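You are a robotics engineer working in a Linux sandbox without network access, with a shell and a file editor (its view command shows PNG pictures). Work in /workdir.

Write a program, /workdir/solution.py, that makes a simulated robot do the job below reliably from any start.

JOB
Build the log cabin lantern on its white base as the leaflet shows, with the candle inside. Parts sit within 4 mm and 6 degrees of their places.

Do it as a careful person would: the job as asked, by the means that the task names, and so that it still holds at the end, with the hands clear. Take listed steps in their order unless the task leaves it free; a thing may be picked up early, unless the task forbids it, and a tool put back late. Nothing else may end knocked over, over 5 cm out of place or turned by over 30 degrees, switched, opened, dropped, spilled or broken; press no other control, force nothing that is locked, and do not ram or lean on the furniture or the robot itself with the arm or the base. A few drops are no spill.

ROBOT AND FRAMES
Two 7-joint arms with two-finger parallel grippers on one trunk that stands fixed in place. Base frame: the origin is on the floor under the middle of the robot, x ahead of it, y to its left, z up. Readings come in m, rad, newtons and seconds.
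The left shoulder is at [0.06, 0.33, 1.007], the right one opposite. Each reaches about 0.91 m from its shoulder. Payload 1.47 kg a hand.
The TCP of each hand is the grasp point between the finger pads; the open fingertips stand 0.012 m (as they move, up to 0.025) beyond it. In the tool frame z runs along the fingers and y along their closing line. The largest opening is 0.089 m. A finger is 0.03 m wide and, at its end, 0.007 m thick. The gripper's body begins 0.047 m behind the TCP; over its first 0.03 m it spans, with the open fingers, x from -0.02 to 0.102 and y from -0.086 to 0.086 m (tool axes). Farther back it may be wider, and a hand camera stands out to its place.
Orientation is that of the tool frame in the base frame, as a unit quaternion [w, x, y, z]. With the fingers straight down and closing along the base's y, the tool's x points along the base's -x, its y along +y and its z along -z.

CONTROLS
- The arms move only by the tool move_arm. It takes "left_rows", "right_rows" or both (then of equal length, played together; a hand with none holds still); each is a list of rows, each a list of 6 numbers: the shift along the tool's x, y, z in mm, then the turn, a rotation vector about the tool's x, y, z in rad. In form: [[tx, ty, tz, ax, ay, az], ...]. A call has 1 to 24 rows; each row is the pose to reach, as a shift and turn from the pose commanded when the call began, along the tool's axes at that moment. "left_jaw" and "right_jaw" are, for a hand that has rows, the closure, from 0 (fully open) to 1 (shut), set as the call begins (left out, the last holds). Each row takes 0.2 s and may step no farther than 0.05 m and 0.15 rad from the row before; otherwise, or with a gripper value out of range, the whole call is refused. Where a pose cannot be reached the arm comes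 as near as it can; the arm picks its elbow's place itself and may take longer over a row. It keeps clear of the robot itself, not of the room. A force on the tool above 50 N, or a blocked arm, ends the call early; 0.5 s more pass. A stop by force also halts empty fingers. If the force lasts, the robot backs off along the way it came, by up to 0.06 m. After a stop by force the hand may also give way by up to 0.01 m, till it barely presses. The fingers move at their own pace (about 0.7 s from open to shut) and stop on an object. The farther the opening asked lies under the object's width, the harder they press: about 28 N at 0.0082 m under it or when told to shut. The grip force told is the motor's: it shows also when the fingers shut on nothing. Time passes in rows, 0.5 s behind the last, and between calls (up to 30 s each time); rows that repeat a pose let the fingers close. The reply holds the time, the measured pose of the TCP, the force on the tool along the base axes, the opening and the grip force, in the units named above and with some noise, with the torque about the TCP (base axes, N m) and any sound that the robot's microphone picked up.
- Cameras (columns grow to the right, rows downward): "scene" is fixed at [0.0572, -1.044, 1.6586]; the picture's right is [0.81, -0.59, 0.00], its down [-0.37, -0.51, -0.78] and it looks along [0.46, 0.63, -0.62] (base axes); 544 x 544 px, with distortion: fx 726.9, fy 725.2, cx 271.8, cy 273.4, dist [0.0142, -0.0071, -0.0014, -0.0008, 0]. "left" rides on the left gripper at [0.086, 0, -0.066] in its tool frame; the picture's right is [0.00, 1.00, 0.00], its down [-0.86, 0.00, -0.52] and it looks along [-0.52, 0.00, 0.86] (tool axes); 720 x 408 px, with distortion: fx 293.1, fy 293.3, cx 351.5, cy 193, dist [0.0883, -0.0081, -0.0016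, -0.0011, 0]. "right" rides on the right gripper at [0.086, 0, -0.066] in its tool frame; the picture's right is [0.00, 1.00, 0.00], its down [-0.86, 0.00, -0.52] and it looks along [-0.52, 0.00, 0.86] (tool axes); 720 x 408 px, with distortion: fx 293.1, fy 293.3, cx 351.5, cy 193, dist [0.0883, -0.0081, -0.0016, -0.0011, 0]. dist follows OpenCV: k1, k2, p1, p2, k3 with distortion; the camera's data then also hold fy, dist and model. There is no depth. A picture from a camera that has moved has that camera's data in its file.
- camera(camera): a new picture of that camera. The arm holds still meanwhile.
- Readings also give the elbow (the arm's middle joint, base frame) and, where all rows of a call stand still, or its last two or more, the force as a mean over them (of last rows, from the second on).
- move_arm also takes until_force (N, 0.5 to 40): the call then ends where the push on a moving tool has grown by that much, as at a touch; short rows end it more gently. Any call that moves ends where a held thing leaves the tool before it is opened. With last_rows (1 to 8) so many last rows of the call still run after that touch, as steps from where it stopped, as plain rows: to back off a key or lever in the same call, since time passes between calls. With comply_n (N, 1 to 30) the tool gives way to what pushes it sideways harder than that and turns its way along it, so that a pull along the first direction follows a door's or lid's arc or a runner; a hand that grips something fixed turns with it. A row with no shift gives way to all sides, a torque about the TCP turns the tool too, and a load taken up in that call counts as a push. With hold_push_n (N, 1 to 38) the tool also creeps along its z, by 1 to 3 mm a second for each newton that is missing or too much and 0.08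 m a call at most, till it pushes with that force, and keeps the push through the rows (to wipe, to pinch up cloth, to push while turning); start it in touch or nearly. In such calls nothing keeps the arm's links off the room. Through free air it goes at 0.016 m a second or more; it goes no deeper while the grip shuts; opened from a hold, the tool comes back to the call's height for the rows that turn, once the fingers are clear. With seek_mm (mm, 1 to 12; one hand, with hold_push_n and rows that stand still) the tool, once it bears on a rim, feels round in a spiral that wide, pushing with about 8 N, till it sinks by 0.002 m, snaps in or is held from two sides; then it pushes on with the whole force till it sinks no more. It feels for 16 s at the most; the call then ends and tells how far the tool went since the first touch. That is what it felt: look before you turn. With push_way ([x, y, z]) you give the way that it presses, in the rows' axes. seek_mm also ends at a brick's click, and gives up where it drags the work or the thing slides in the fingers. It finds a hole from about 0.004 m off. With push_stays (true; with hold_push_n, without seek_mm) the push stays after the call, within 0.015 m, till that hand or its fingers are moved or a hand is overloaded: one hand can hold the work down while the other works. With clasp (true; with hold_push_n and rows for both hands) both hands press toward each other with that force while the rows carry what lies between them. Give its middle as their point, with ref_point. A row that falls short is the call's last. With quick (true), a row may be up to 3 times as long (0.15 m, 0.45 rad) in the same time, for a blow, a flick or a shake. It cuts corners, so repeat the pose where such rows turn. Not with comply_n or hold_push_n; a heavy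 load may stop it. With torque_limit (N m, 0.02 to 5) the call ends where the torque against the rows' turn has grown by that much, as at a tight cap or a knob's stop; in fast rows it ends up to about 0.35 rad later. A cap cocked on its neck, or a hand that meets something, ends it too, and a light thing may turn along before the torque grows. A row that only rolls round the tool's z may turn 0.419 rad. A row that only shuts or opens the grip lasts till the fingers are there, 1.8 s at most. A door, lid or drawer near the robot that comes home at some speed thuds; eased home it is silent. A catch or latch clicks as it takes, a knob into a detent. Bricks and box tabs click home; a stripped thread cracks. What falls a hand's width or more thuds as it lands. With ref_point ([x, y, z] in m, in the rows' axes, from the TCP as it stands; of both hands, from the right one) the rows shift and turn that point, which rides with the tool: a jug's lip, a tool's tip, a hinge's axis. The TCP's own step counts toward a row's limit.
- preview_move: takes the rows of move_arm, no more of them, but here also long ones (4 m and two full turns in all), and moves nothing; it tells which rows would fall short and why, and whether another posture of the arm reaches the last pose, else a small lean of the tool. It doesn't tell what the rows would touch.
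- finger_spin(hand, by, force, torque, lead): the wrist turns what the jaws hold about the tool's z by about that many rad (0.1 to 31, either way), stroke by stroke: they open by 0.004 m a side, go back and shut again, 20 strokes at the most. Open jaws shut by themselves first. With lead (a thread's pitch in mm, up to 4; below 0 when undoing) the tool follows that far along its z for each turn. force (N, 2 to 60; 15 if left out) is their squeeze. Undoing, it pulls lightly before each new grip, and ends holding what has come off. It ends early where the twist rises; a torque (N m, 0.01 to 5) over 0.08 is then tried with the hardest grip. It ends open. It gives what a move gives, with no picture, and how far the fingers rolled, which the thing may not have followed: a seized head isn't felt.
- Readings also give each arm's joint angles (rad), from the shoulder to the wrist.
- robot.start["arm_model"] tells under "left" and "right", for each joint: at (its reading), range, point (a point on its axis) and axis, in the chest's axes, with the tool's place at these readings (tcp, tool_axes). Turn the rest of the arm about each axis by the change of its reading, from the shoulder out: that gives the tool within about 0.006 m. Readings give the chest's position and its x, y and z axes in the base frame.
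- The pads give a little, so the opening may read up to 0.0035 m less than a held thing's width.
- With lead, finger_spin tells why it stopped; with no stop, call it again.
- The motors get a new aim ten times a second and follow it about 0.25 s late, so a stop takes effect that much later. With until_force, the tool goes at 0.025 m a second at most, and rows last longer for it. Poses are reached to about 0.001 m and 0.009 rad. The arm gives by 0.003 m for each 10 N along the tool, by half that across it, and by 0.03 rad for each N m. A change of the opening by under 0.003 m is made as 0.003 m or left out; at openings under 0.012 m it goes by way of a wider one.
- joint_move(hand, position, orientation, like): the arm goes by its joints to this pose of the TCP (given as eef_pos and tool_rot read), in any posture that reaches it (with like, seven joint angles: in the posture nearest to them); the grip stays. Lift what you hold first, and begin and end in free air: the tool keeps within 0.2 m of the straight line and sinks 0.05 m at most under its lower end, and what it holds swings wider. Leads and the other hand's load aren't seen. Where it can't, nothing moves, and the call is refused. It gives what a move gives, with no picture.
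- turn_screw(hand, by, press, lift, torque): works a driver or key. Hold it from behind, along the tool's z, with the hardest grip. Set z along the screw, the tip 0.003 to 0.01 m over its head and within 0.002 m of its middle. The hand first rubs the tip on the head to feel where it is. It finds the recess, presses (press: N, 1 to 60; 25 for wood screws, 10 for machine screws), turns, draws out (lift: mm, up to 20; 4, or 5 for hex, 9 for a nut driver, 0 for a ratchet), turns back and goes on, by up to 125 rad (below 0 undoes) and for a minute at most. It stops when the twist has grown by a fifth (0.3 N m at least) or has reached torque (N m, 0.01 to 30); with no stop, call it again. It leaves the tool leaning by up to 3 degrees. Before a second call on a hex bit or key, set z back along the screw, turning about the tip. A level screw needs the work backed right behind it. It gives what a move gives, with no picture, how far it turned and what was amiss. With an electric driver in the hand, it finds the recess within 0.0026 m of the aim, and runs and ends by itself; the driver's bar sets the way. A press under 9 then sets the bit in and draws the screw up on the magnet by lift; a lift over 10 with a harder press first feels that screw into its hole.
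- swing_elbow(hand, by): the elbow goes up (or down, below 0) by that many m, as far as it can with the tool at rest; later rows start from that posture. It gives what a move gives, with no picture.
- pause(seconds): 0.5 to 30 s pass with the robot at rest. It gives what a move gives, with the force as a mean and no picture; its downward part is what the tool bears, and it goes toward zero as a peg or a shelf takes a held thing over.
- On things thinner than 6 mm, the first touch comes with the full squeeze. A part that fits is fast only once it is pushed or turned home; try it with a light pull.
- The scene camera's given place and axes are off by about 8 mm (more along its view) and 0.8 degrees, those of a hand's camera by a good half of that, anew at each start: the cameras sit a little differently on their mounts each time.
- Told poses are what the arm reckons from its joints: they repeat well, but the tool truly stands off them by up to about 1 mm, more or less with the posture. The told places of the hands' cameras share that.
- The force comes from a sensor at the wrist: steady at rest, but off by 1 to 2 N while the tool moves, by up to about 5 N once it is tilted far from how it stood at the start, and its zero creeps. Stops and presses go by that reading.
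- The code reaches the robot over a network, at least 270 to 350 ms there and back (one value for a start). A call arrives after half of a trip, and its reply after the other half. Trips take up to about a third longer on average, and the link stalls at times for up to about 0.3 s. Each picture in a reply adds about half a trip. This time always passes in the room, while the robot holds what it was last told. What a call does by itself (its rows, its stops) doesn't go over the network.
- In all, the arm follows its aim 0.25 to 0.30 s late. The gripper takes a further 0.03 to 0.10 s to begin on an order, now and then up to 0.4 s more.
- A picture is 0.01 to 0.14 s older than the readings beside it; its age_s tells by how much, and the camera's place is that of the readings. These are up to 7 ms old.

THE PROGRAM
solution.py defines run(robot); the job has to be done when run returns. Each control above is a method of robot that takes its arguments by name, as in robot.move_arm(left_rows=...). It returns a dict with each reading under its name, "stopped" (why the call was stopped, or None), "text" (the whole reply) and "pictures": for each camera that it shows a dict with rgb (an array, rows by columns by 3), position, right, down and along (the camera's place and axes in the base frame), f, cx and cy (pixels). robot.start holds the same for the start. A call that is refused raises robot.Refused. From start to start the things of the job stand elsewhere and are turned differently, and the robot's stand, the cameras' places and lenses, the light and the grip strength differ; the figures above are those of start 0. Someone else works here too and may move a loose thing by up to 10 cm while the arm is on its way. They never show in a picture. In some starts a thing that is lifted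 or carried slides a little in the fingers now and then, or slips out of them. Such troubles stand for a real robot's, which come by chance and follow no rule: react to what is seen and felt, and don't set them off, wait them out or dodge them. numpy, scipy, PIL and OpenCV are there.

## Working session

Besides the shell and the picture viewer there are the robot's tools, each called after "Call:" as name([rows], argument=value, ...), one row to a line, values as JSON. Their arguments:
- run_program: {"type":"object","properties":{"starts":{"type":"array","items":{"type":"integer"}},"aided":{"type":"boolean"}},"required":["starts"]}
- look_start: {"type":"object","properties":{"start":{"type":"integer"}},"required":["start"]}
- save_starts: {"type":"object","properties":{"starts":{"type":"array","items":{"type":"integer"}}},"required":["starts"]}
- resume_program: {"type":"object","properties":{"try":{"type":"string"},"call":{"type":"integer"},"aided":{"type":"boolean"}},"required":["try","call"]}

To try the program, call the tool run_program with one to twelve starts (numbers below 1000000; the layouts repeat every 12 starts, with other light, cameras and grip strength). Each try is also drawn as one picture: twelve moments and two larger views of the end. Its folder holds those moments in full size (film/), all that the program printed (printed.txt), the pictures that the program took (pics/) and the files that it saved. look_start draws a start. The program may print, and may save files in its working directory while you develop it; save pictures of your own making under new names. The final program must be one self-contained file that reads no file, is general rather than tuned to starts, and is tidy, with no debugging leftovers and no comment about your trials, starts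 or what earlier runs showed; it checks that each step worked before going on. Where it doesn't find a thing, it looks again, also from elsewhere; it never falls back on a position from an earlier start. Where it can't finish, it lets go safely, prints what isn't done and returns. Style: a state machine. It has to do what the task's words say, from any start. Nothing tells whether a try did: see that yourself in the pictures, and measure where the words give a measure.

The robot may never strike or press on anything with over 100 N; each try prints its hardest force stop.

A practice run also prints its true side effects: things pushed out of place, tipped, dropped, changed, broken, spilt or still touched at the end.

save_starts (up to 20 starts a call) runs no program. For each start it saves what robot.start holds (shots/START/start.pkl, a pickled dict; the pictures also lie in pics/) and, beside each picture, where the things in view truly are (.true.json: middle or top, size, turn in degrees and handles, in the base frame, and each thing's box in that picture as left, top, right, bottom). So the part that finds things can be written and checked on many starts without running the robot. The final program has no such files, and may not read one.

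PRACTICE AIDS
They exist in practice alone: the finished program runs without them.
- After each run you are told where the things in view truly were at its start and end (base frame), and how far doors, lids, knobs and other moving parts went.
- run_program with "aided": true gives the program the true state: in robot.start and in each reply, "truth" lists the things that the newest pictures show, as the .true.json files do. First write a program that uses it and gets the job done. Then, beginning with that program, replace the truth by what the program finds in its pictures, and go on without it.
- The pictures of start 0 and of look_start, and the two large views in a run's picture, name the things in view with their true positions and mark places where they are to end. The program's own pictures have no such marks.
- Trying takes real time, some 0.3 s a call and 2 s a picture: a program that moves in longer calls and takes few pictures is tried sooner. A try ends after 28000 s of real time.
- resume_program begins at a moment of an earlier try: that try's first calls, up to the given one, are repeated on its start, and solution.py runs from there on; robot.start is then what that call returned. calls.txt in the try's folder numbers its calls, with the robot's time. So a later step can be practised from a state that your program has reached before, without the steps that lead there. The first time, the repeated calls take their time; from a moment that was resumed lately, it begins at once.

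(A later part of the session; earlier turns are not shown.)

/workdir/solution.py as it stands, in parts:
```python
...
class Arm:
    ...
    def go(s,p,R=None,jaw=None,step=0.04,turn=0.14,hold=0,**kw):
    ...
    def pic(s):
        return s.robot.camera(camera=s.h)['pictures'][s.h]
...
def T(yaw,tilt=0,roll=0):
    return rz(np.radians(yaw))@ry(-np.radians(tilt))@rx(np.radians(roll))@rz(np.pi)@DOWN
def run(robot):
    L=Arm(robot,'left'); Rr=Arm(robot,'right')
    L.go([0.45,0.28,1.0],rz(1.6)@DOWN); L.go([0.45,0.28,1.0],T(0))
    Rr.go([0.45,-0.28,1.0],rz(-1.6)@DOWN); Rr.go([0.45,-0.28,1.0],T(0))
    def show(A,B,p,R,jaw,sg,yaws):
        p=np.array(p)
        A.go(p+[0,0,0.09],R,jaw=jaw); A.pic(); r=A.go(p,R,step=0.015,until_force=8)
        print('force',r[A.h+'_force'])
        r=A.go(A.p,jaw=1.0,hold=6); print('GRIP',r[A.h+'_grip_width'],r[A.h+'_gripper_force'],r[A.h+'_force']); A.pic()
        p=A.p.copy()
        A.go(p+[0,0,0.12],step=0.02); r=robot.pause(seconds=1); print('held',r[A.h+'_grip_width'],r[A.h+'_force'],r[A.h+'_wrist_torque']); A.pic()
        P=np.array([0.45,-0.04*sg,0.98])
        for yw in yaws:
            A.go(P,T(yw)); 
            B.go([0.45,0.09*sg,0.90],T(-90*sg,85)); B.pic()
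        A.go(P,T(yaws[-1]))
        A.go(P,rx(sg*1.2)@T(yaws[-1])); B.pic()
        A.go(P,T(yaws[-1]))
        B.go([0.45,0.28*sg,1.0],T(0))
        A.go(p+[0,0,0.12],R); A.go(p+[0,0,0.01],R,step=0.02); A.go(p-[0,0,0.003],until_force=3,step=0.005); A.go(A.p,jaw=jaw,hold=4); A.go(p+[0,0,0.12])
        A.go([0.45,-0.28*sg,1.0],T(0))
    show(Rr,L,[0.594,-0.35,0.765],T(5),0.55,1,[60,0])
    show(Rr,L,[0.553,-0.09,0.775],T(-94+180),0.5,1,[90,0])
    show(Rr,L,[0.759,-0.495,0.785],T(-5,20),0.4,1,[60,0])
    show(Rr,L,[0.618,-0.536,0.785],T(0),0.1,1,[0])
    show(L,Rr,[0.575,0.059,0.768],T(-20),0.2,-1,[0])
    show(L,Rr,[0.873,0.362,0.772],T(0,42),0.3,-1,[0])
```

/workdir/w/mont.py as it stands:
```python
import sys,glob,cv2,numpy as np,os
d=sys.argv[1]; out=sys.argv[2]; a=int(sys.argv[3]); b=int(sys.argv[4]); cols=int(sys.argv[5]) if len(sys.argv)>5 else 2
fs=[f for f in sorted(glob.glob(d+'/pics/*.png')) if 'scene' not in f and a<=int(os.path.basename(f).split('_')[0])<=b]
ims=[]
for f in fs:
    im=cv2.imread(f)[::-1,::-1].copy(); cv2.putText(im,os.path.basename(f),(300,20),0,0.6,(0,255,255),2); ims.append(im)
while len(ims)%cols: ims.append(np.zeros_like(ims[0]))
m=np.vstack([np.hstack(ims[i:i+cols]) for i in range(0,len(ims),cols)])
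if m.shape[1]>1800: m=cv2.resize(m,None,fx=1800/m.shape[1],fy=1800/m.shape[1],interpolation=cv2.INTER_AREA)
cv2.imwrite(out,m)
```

View /workdir/w/a.png

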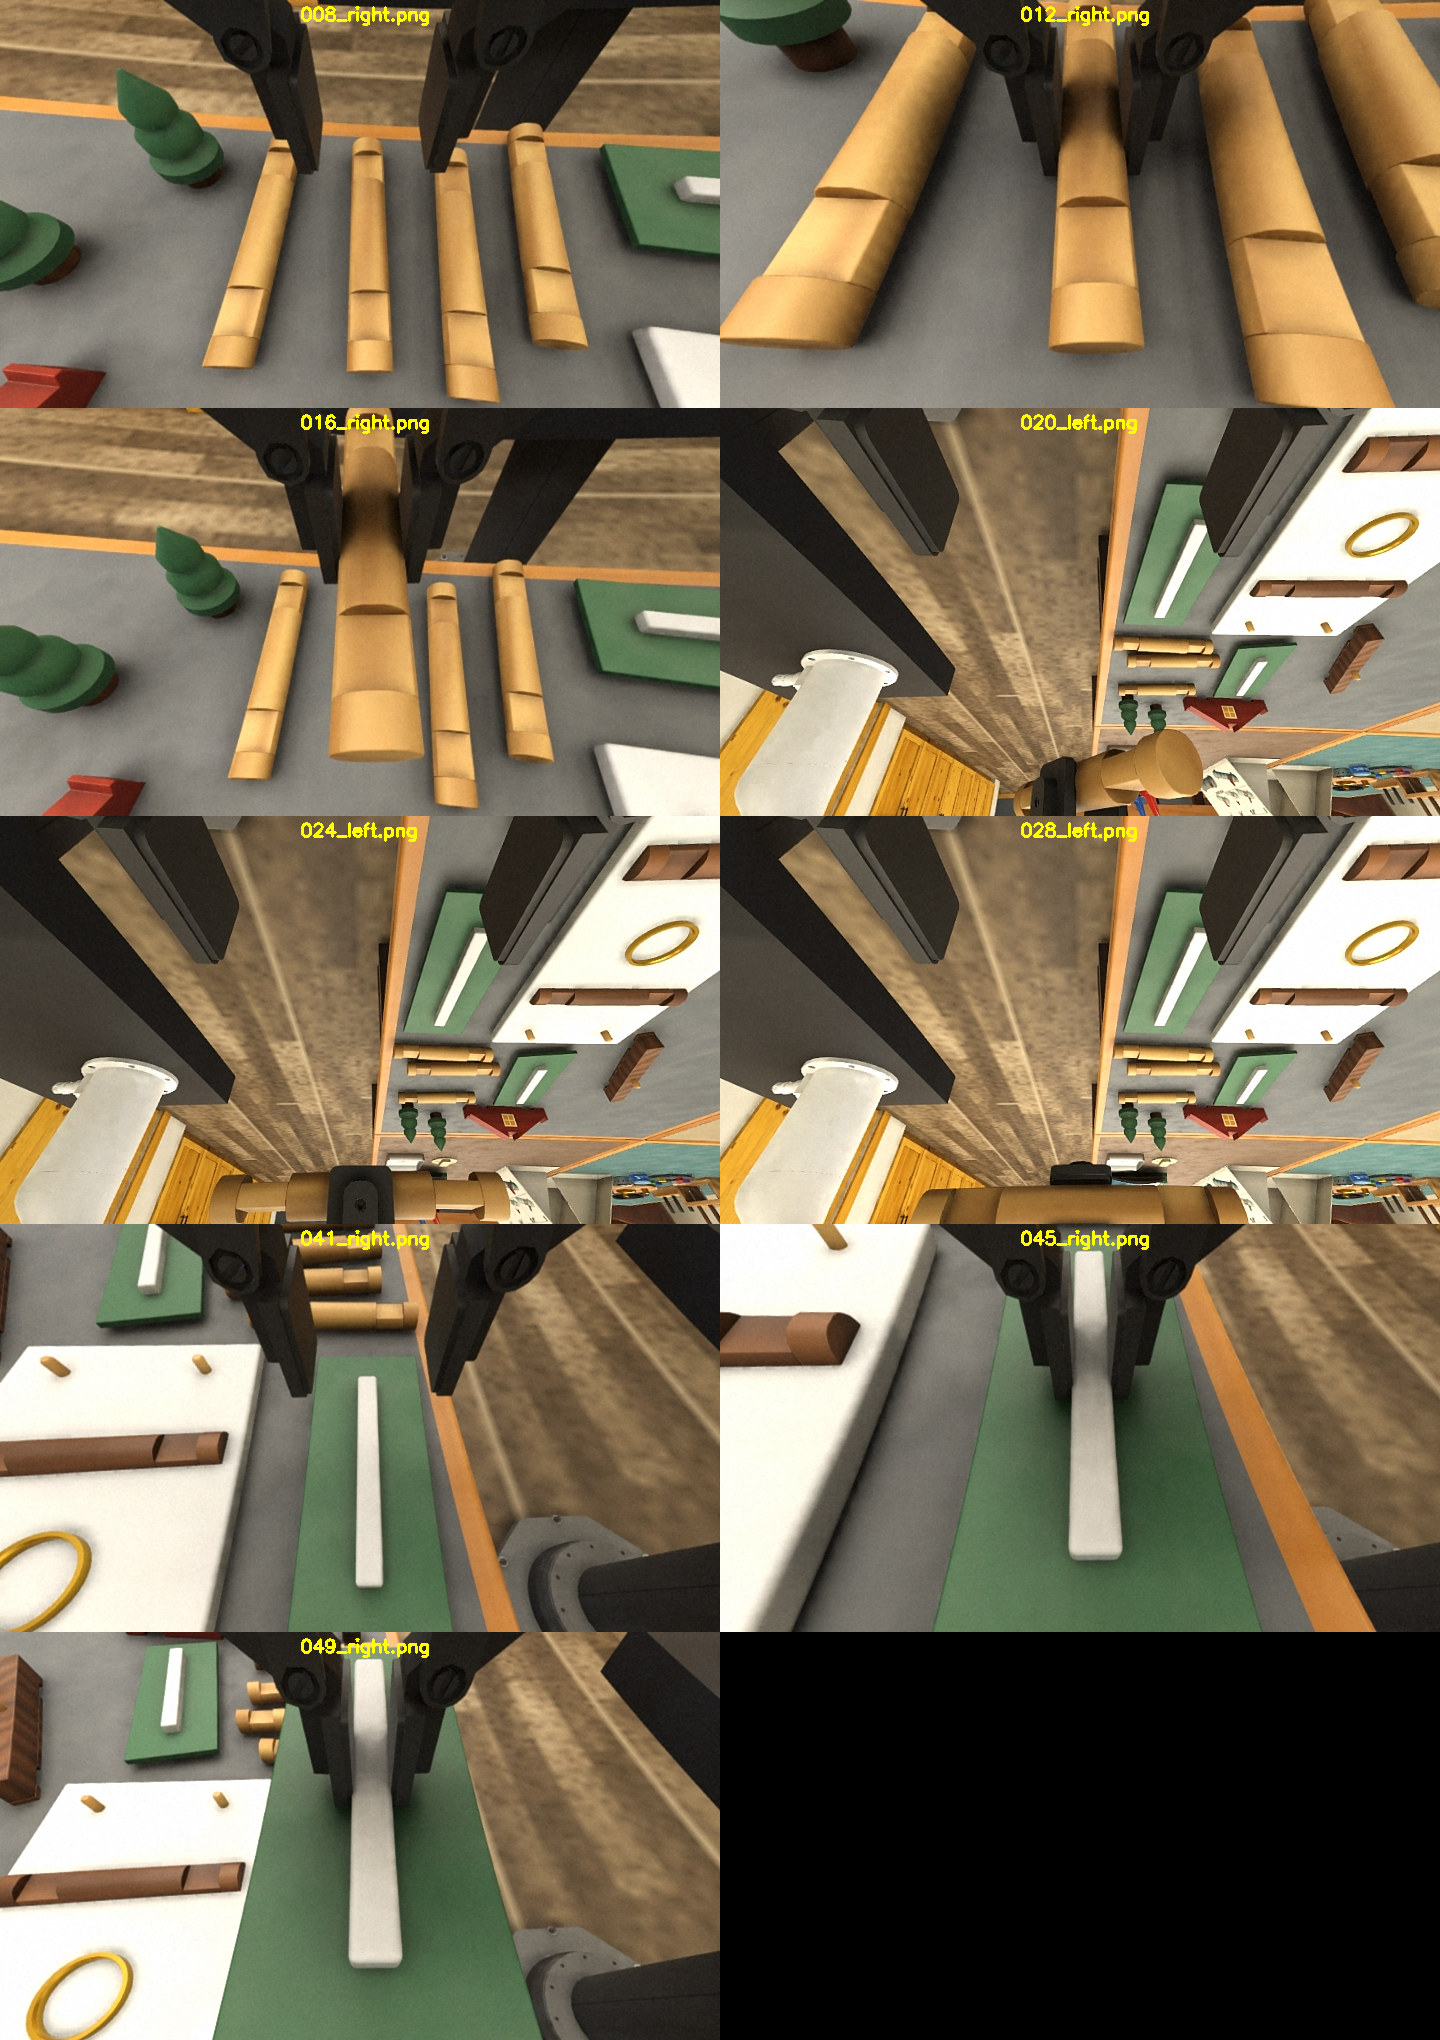

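```bash
cd /workdir; python3 - <<'E'
s=open('solution.py').read()
s=s.replace("B.go([0.45,0.09*sg,0.90],T(-90*sg,85)); B.pic()","B.go([0.45,0.04*sg,zz],T(-90*sg,110)); B.pic()")
s=s.replace("def show(A,B,p,R,jaw,sg,yaws):","def show(A,B,p,R,jaw,sg,yaws,zz=0.905):")
s=s.replace("A.go(P,T(yw)); ","A.go(P,T(yw,tl)); ").replace("T(yaws[-1])","T(yaws[-1],tl)")
s=s.replace("P=np.array([0.45,-0.04*sg,0.98])","P=np.array([0.45,-0.04*sg,0.98]); tl=np.degrees(np.arccos(-R[2,2]))")
s=s.replace("[60,0])","[0])").replace("[90,0])","[70,0])")
s=s.replace("jaw=jaw); A.pic();","jaw=jaw);").replace("r[A.h+'_force']); A.pic()","r[A.h+'_force'])")
s=s.replace("T(-5,20),0.4,1,[0])","T(-5,20),0.4,1,[0],0.89)").replace("T(0),0.1,1,[0])","T(0),0.1,1,[0],0.885)")
s=s.replace("B.go([0.45,0.28*sg,1.0],T(0))","B.go([0.45,0.2*sg,0.92]); B.go([0.45,0.28*sg,1.0],T(0))")
s=s.replace("        for yw in yaws:\n","        B.go([0.45,0.2*sg,0.92],T(-90*sg,110))\n        for yw in yaws:\n")
open('solution.py','w').write(s)
E
```

```text
(no output)
```

Call:
run_program(starts=[7], aided=true)

```text
start 7: the program crashed; ended at 31 s after 11 calls; force stops 0; side effects: cab log3a is still touched; picture: runs/005_start7/film.png
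truly, at the start (base frame, m): cabin base middle [0.721, -0.065, 0.755], turned -91.0 degrees; battery candle middle [0.575, 0.059, 0.758], turned -71.0 degrees; long dark log middle [0.654, 0.218, 0.751], turned -92.0 degrees; long dark log middle [0.819, 0.198, 0.751], turned -104.0 degrees; short log middle [0.572, -0.244, 0.751], turned -4.0 degrees; short log middle [0.6, -0.295, 0.751], turned 0.0 degrees; long pale log middle [0.545, 0.224, 0.751], turned -90.0 degrees; long pale log middle [0.698, 0.235, 0.751], turned -90.0 degrees; short log middle [0.594, -0.35, 0.751], turned 5.0 degrees; short log middle [0.596, -0.416, 0.751], turned 2.0 degrees; long pale log middle [0.593, 0.234, 0.751], turned -93.0 degrees; long pale log middle [0.75, 0.241, 0.751], turned -85.0 degrees; gable middle [0.601, 0.397, 0.773], turned -5.0 degrees; gable middle [0.759, -0.495, 0.773], turned -5.0 degrees; ridge beam middle [0.877, -0.295, 0.76], turned -69.0 degrees; roof board middle [0.553, -0.09, 0.751], turned -94.0 degrees
truly, at the end (base frame, m): cabin base middle [0.721, -0.065, 0.755], turned -91.0 degrees; battery candle middle [0.575, 0.059, 0.758], turned -71.0 degrees; long dark log middle [0.654, 0.218, 0.751], turned -92.0 degrees; long dark log middle [0.819, 0.198, 0.751], turned -104.0 degrees; short log middle [0.572, -0.244, 0.751], turned -4.0 degrees; short log middle [0.6, -0.295, 0.751], turned 0.0 degrees; long pale log middle [0.545, 0.224, 0.751], turned -90.0 degrees; long pale log middle [0.698, 0.235, 0.751], turned -90.0 degrees; short log middle [0.594, -0.35, 0.87], turned 5.0 degrees; short log middle [0.596, -0.416, 0.751], turned 2.0 degrees; long pale log middle [0.593, 0.234, 0.751], turned -93.0 degrees; long pale log middle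 [0.75, 0.241, 0.751], turned -85.0 degrees; gable middle [0.601, 0.397, 0.773], turned -5.0 degrees; gable middle [0.759, -0.495, 0.773], turned -5.0 degrees; ridge beam middle [0.877, -0.295, 0.76], turned -69.0 degrees; roof board middle [0.553, -0.09, 0.751], turned -94.0 degrees
-0.28  1.  ] err [0.1 0.  0.2] rot [ 0.004 -0.002 -0.002] q [0.686, -0.319, -0.501, 2.229, -0.159, 1.197, 0.267] t 12.9 []
right go [ 0.594 -0.35   0.855] err [0.6 0.4 0. ] rot [0.002 0.    0.003] q [0.539, 0.419, -0.635, 1.925, 0.314, 0.897, -0.342] t 14.9 []
right go [ 0.594 -0.35   0.765] err [-0.1 -0.4 -0.2] rot [ 0.002 -0.002  0.001] q [0.456, 0.583, -0.524, 1.965, 0.44, 0.705, -0.424] t 19.4 []
force [0.0, 0.0, 0.3]
right go [ 0.594 -0.35   0.765] err [-0.1 -0.4  0.6] rot [ 0.002 -0.004  0.001] q [0.456, 0.581, -0.524, 1.965, 0.44, 0.705, -0.424] t 22.0 []
GRIP 0.0228 28.1 [0.5, -0.2, 1.1]
right go [ 0.594 -0.35   0.885] err [-0.5  0.4 -0.3] rot [ 0.002 -0.002  0.001] q [0.56, 0.367, -0.661, 1.902, 0.274, 0.962, -0.314] t 24.1 []
held 0.0228 [-0.1, 0.0, -0.1] [0.01, -0.02, 0.0]
solution.py:54: RuntimeWarning: invalid value encountered in arccos
  P=np.array([0.45,-0.04*sg,0.98]); tl=np.degrees(np.arccos(-R[2,2]))
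left go [0.45 0.2  0.92] err [0.  0.3 0.1] rot [ 0.004 -0.003 -0.   ] q [0.377, 0.84, -0.749, 2.203, 1.618, 2.464, -2.883] t 30.7 []
  r = _umath_linalg.det(a, signature=signature)
Traceback (most recent call last):
  File "solution.py", line 65, in run
    show(Rr,L,[0.594,-0.35,0.765],T(5),0.55,1,[0])
    ~~~~^^^^^^^^^^^^^^^^^^^^^^^^^^^^^^^^^^^^^^^^^^
  File "solution.py", line 57, in show
    A.go(P,T(yw,tl));
    ~~~~^^^^^^^^^^^^
  File "solution.py", line 18, in go
    w=Rot.from_matrix(R0.T@R).as_rotvec()
      ~~~~~~~~~~~~~~~^^^^^^^^
  File "scipy/spatial/transform/_rotation.pyx", line 1159, in scipy.spatial.transform._rotation.Rotation.from_matrix
numpy.linalg.LinAlgError: SVD did not converge
```

```bash
cd /workdir; sed -i 's/np.arccos(-R\[2,2\])/np.arccos(min(1,-R[2,2]))/' solution.py
```

```text
(no output)
```

Call:
run_program(starts=[7], aided=true)

```text
start 7: the program ran to its end; ended at 332 s after 139 calls; force stops 0; side effects: none; picture: runs/006_start7/film.png
truly, at the start (base frame, m): cabin base middle [0.721, -0.065, 0.755], turned -91.0 degrees; battery candle middle [0.575, 0.059, 0.758], turned -71.0 degrees; long dark log middle [0.654, 0.218, 0.751], turned -92.0 degrees; long dark log middle [0.819, 0.198, 0.751], turned -104.0 degrees; short log middle [0.572, -0.244, 0.751], turned -4.0 degrees; short log middle [0.6, -0.295, 0.751], turned 0.0 degrees; long pale log middle [0.545, 0.224, 0.751], turned -90.0 degrees; long pale log middle [0.698, 0.235, 0.751], turned -90.0 degrees; short log middle [0.594, -0.35, 0.751], turned 5.0 degrees; short log middle [0.596, -0.416, 0.751], turned 2.0 degrees; long pale log middle [0.593, 0.234, 0.751], turned -93.0 degrees; long pale log middle [0.75, 0.241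, 0.751], turned -85.0 degrees; gable middle [0.601, 0.397, 0.773], turned -5.0 degrees; gable middle [0.759, -0.495, 0.773], turned -5.0 degrees; ridge beam middle [0.877, -0.295, 0.76], turned -69.0 degrees; roof board middle [0.553, -0.09, 0.751], turned -94.0 degrees
truly, at the end (base frame, m): cabin base middle [0.721, -0.065, 0.755], turned -91.0 degrees; battery candle middle [0.574, 0.059, 0.758], turned -71.0 degrees; long dark log middle [0.654, 0.218, 0.751], turned -92.0 degrees; long dark log middle [0.819, 0.198, 0.751], turned -104.0 degrees; short log middle [0.572, -0.244, 0.751], turned -4.0 degrees; short log middle [0.6, -0.295, 0.751], turned 0.0 degrees; long pale log middle [0.545, 0.224, 0.751], turned -90.0 degrees; long pale log middle [0.698, 0.235, 0.751], turned -90.0 degrees; short log middle [0.594, -0.349, 0.751], turned 5.0 degrees; short log middle [0.596, -0.416, 0.751], turned 2.0 degrees; long pale log middle [0.593, 0.234, 0.751], turned -93.0 degrees; long pale log middle [0.75, 0.241, 0.751], turned -85.0 degrees; gable middle [0.601, 0.397, 0.773], turned -5.0 degrees; gable middle [0.761, -0.494, 0.773], turned -5.0 degrees; ridge beam middle [0.877, -0.295, 0.76], turned -69.0 degrees; roof board middle [0.553, -0.09, 0.751], turned -94.0 degrees
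 -0.061] t 281.4 []
force [0.5, 0.4, 0.5]
left go [0.873 0.362 0.772] err [ 0.9 -0.4  1. ] rot [-0.002 -0.003 -0.001] q [-0.084, 1.145, 0.065, 1.175, -0.019, 0.089, -0.061] t 284.0 []
GRIP 0.028 28.1 [0.3, 0.8, 0.6]
left go [0.873 0.362 0.892] err [-0.2  0.   1.7] rot [-0.004 -0.002 -0.001] q [-0.087, 0.901, 0.066, 1.248, -0.016, 0.258, -0.054] t 286.1 []
held 0.028 [0.4, 0.5, 0.3] [-0.07, 0.09, -0.06]
right go [ 0.45 -0.2   0.92] err [-0.6 -1.3  0.4] rot [-0.     0.003  0.002] q [1.578, -1.52, -1.955, 2.325, 0.442, 1.014, -2.227] t 293.4 []
left go [0.45 0.04 0.98] err [-0.7  1.5 -0.6] rot [ 0.001 -0.003 -0.002] q [2.831, 0.469, -2.11, 2.512, -0.288, 0.34, 1.028] t 297.1 []
right go [ 0.45  -0.04   0.905] err [-0.5 -0.6  0.6] rot [0.002 0.001 0.001] q [1.934, -1.749, -1.906, 2.351, 0.531, 0.59, -2.416] t 298.9 []
left go [0.45 0.04 0.98] err [-0.4  0.6 -0.3] rot [-0.    -0.003 -0.004] q [2.829, 0.469, -2.107, 2.51, -0.288, 0.34, 1.028] t 300.5 []
left go [0.45 0.04 0.98] err [-0.6  0.8 -0.3] rot [ 0.003 -0.002  0.001] q [2.555, 0.801, -1.936, 2.724, 2.592, 0.881, -0.764] t 304.7 []
left go [0.45 0.04 0.98] err [-0.4  0.6 -0.5] rot [ 0.003  0.001 -0.001] q [2.48, 1.1, -1.796, 2.428, 1.037, 0.625, 0.08] t 307.9 []
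right go [ 0.45 -0.2   0.92] err [-0.4 -0.3  0.2] rot [0.001 0.002 0.   ] q [1.581, -1.518, -1.957, 2.327, 0.445, 1.012, -2.232] t 310.6 []
right go [ 0.45 -0.28  1.  ] err [-0.1 -1.   0.3] rot [-0.004 -0.006 -0.002] q [0.232, -0.283, -0.094, 2.236, -0.033, 1.183, 0.155] t 314.9 []
left go [0.873 0.362 0.892] err [-0.2 -0.7  0.5] rot [ 0.001 -0.002 -0.002] q [0.497, 1.161, -0.969, 1.14, 1.391, 0.621, -0.707] t 319.4 []
left go [0.873 0.362 0.782] err [ 0.3 -0.1  0.7] rot [-0.    -0.003  0.   ] q [0.433, 1.332, -0.845, 1.058, 1.527, 0.478, -0.817] t 321.4 []
stopped stopped in row 3 (left hand): the force on the tool changed by as much as was asked; the commanded pose now lies on the row's line, as far along as the tool got
left go [0.873 0.362 0.769] err [ 0.9 -0.5  3.6] rot [ 0.001 -0.002 -0.002] q [0.422, 1.351, -0.834, 1.04, 1.529, 0.468, -0.817] t 323.2 []
left go [0.8739 0.3615 0.7726] err [0.  0.1 0. ] rot [0. 0. 0.] q [0.422, 1.351, -0.834, 1.04, 1.529, 0.468, -0.817] t 326.3 []
left go [0.873 0.362 0.892] err [-0.5  0.2  1. ] rot [0. 0. 0.] q [0.494, 1.154, -0.956, 1.143, 1.379, 0.616, -0.707] t 327.9 []
left go [0.45 0.28 1.  ] err [-0.8  0.1 -0.4] rot [-0.002 -0.004  0.004] q [1.895, 0.757, -2.077, 2.19, 0.656, 1.415, -0.438] t 331.4 []
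```

```bash
cd /workdir; grep -E "GRIP|held|stopped|SHORT" runs/006_start7/printed.txt | cut -c1-100; ls runs/006_start7/pics/*.png | xargs -n1 basename | tr '\n' ' '; python3 w/mont.py runs/006_start7 w/a.png 1 78 ; python3 w/mont.py runs/006_start7 w/b.png 79 200
```

```text
GRIP 0.0228 28.1 [0.5, -0.2, 1.1]
held 0.0228 [-0.1, 0.0, -0.1] [0.01, -0.02, 0.0]
stopped stopped in row 3 (right hand): the force on the tool changed by as much as was asked; the co
GRIP 0.014 27.9 [-1.9, -1.8, 7.9]
held 0.014 [-0.7, 0.0, -0.6] [0.0, -0.1, -0.01]
stopped stopped in row 3 (right hand): the force on the tool changed by as much as was asked; the co
SHORT t: 109.6
GRIP 0.0224 27.6 [-0.6, -0.2, 0.1]
held 0.0224 [-0.4, -0.1, -0.9] [0.01, -0.07, 0.01]
stopped stopped in row 3 (right hand): the force on the tool changed by as much as was asked; the co
GRIP 0.0416 28.3 [-0.3, -0.4, 0.2]
held 0.0416 [-0.3, -0.2, -0.5] [0.03, -0.04, 0.0]
stopped stopped in row 3 (right hand): the force on the tool changed by as much as was asked; the co
SHORT t: 225.2
GRIP 0.0377 27.8 [0.2, 0.2, 0.9]
held 0.0377 [0.1, 0.0, 0.1] [-0.02, 0.02, 0.01]
stopped stopped in row 3 (left hand): the force on the tool changed by as much as was asked; the com
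GRIP 0.028 28.1 [0.3, 0.8, 0.6]
held 0.028 [0.4, 0.5, 0.3] [-0.07, 0.09, -0.06]
stopped stopped in row 3 (left hand): the force on the tool changed by as much as was asked; the com
000_left.png 000_right.png 000_scene.png 014_right.png 019_left.png 023_left.png 043_right.png 048_left.png 052_left.png 056_left.png 076_right.png 081_left.png 084_left.png 103_right.png 108_left.png 111_left.png 129_left.png 134_right.png 137_right.png 154_left.png 159_right.png 162_right.png 
```

View /workdir/w/a.png

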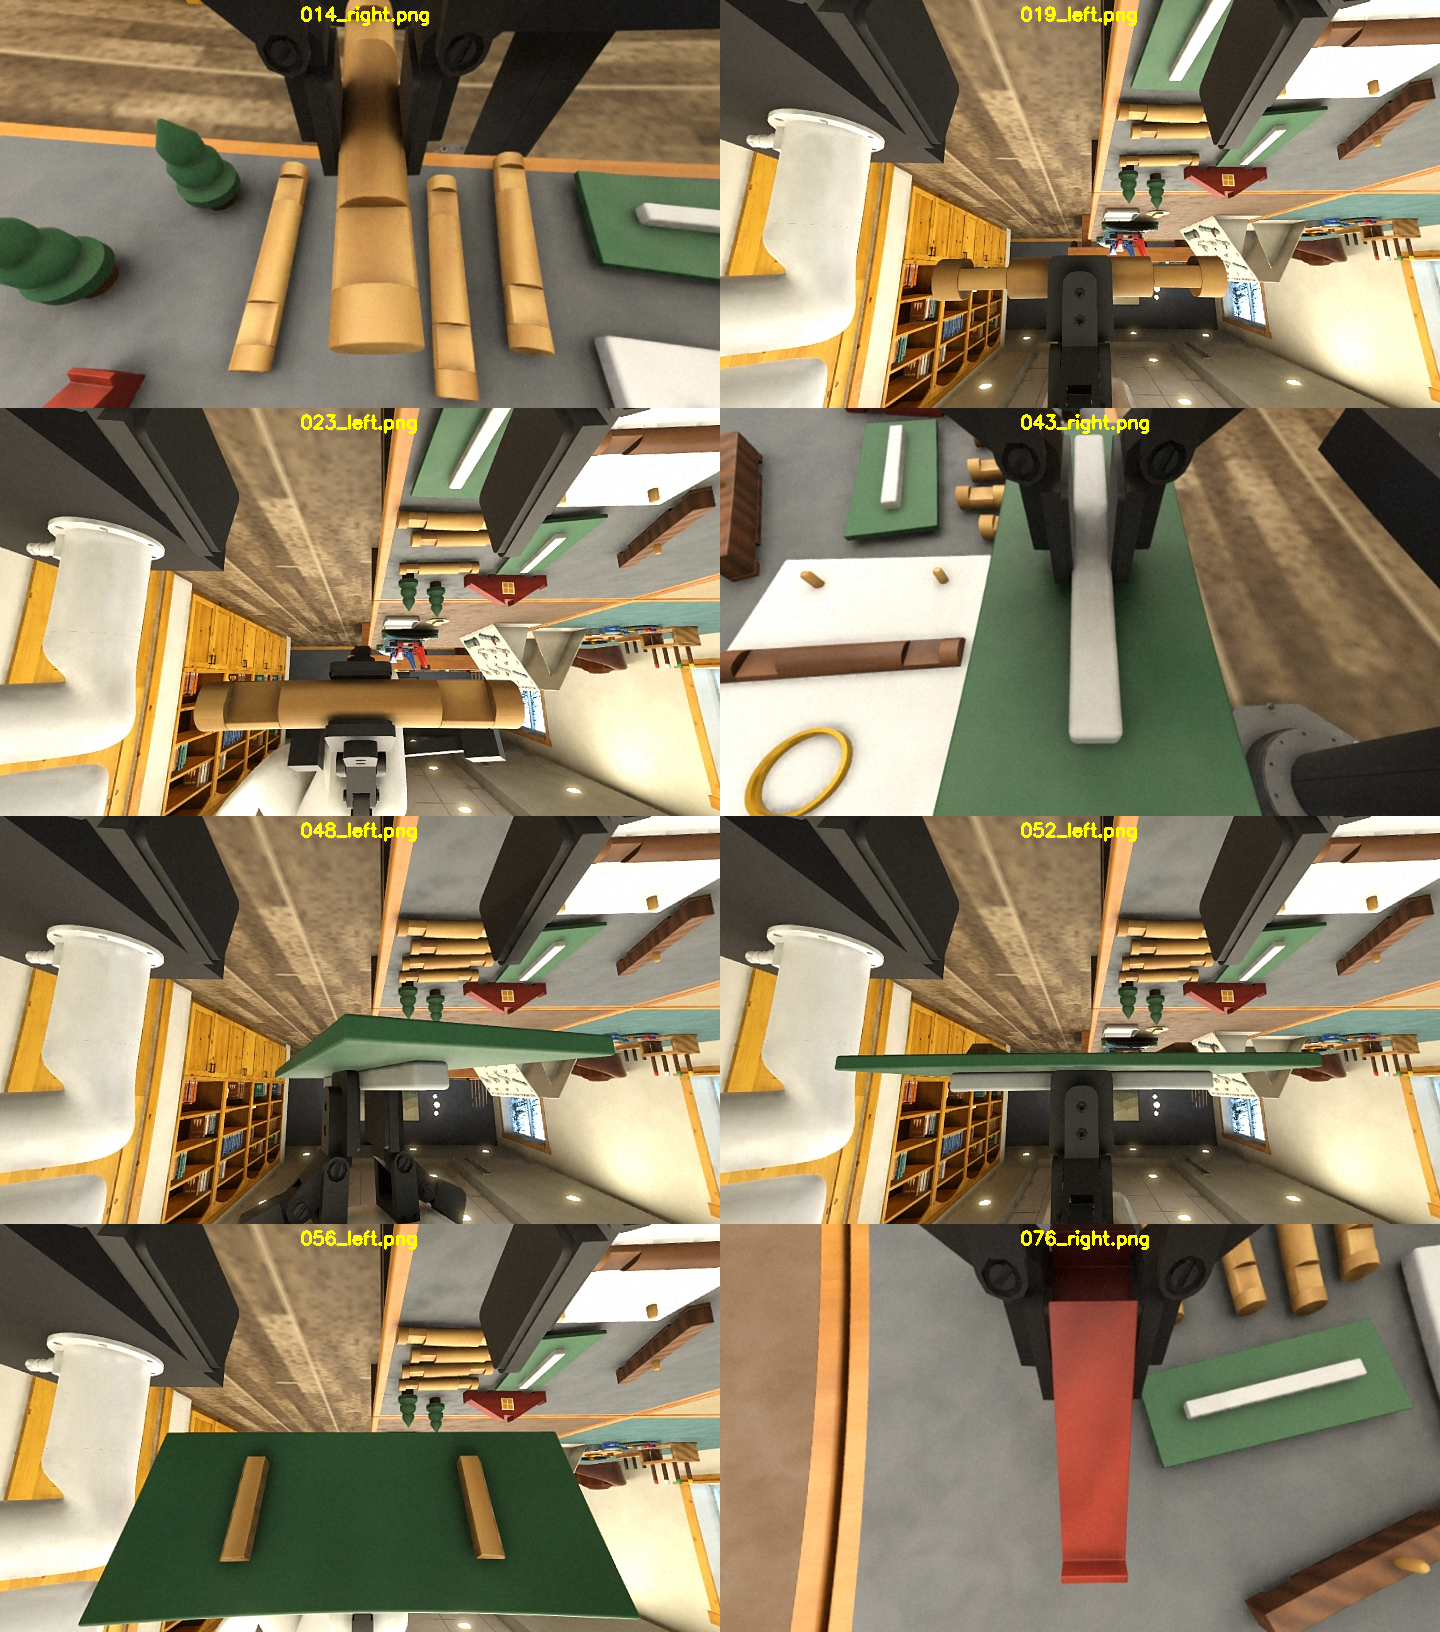

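View /workdir/w/b.png

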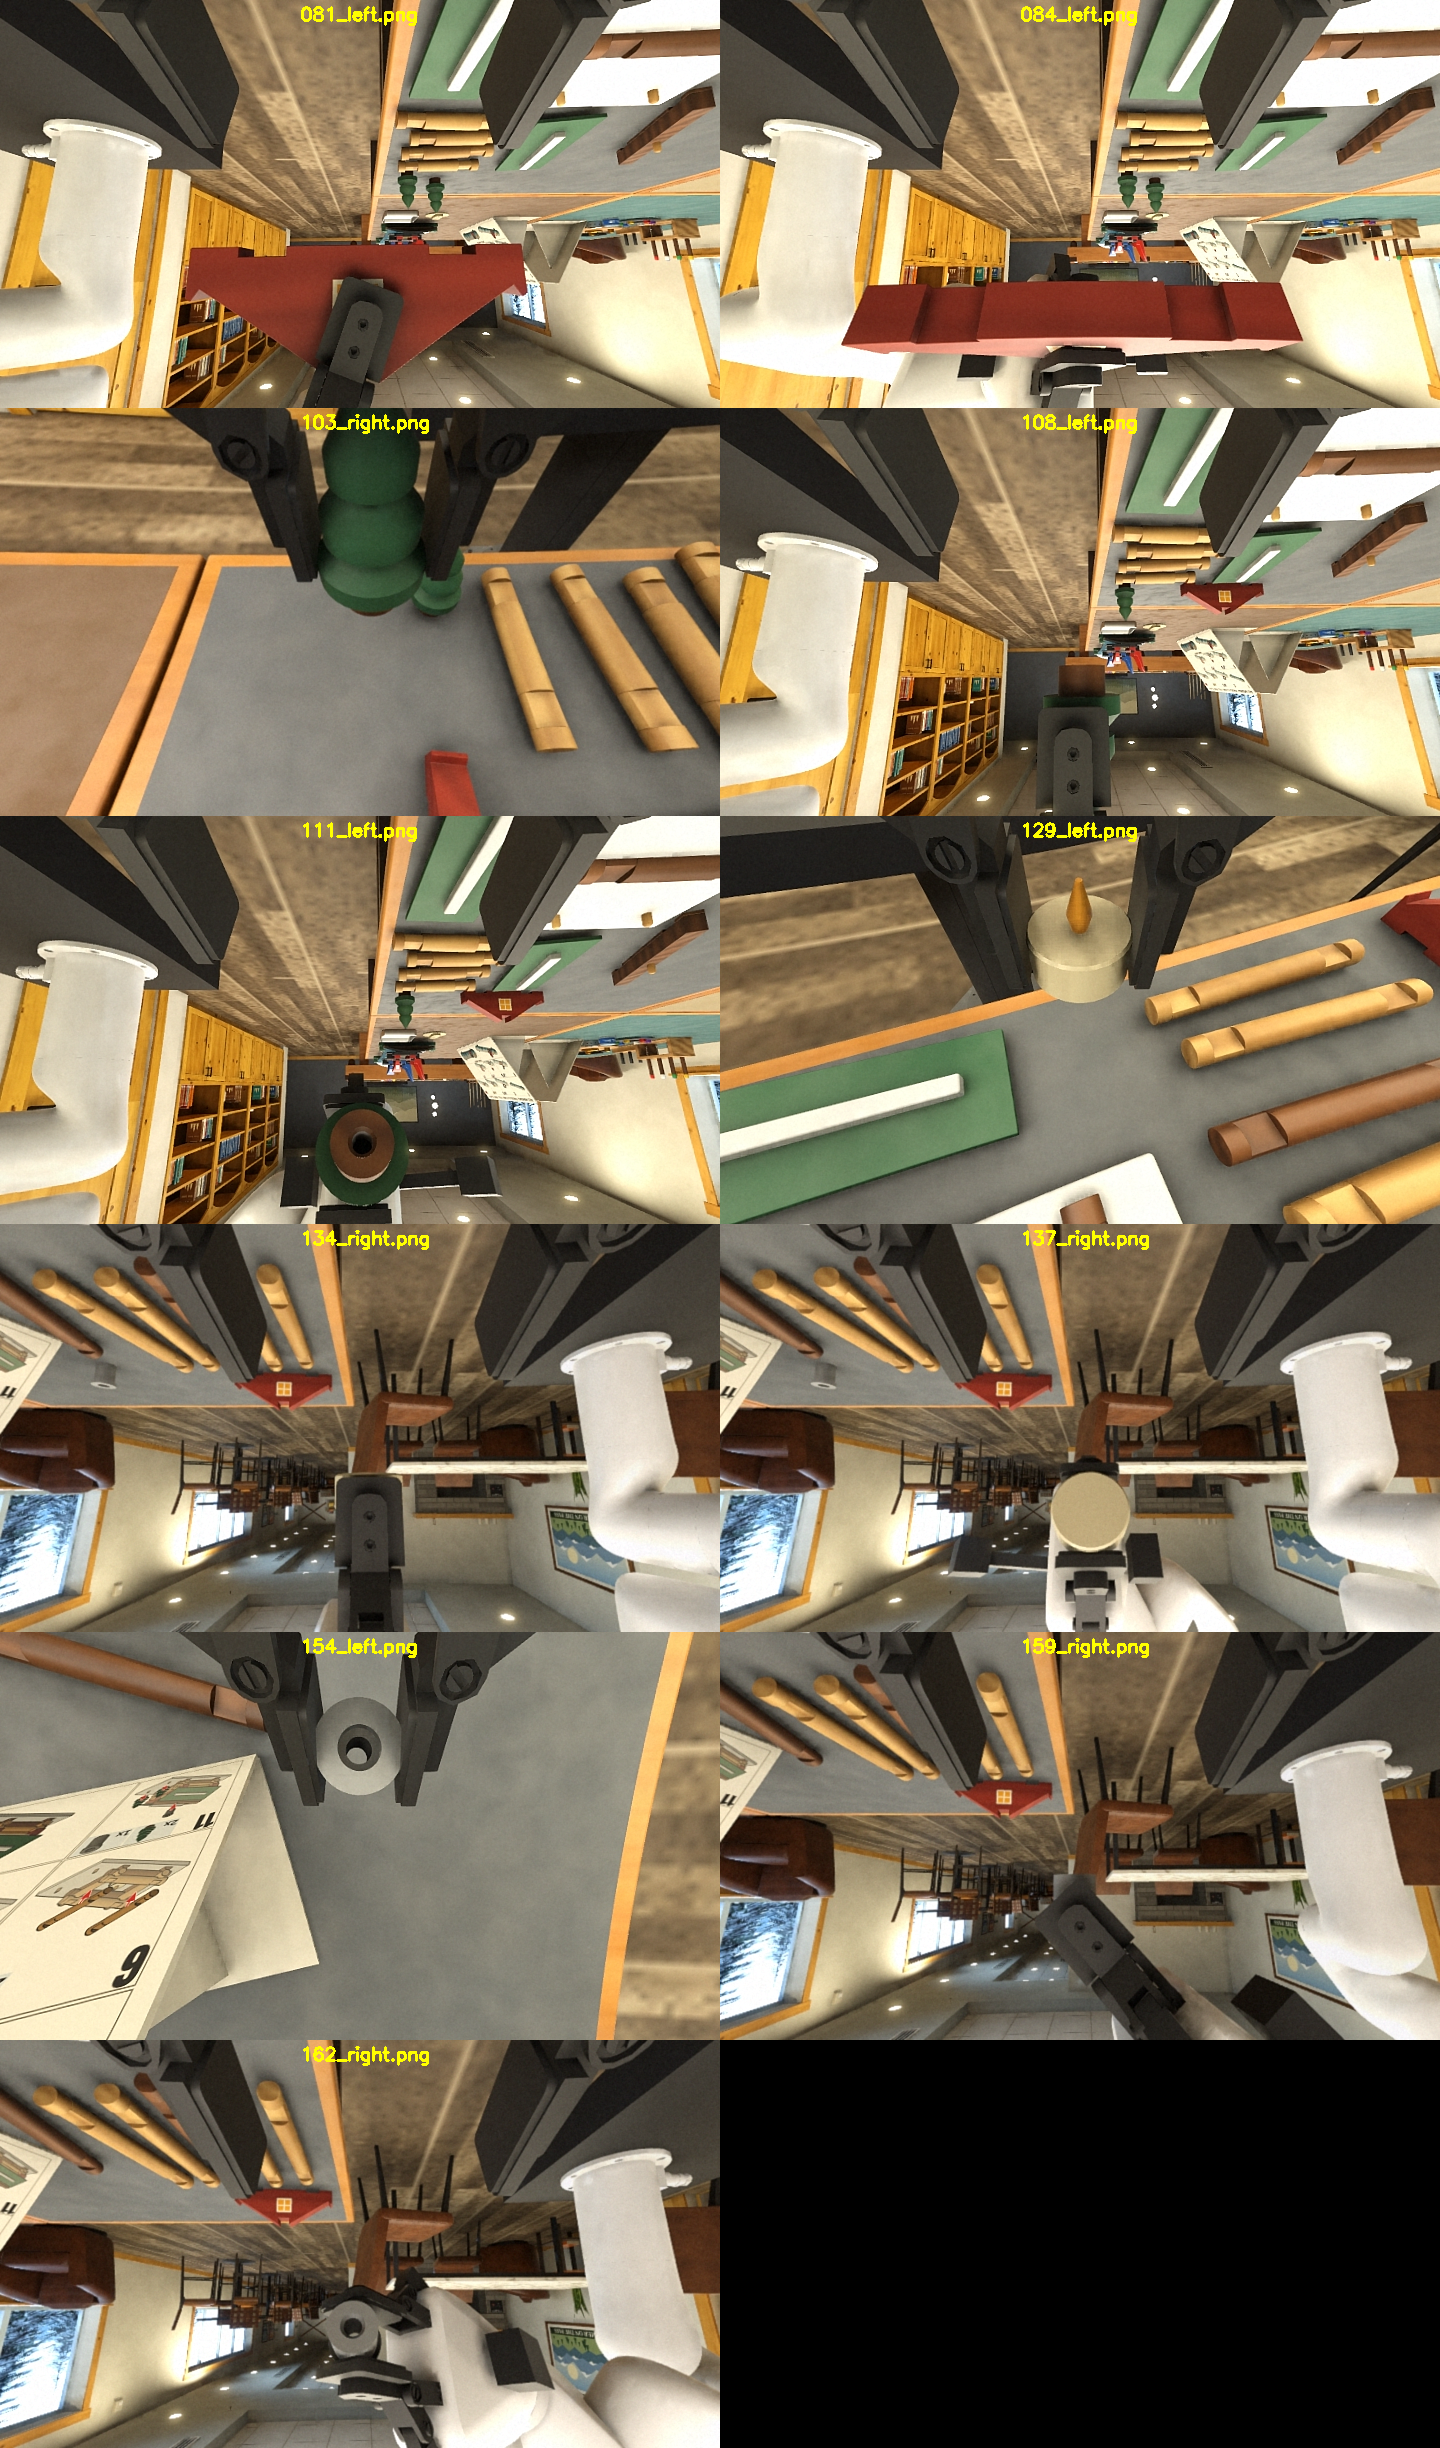

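```bash
cd /workdir; python3 -c "
import cv2,numpy as np
d='runs/006_start7/pics/'
def c(n,x0,x1,y0,y1,f,d=d,flip=False):
    a=cv2.imread(d+n+'.png')
    if flip: a=a[::-1,::-1]
    a=a[y0:y1,x0:x1]; a=(255*(a/255.)**0.7).astype(np.uint8)
    a=cv2.resize(a,None,fx=f,fy=f,interpolation=cv2.INTER_CUBIC); o=np.zeros((a.shape[0],1500,3),np.uint8); o[:,:min(1500,a.shape[1])]=a[:,:1500]; return o
cv2.imwrite('w/a.png',np.vstack([c('019_left',205,515,95,165,4.8),c('081_left',185,540,10,175,4.2),c('056_left',200,520,60,190,4.5),c('050_right',140,570,190,320,3.4,'runs/003_start7/pics/',True)]))
"
```

```text
(no output)
```

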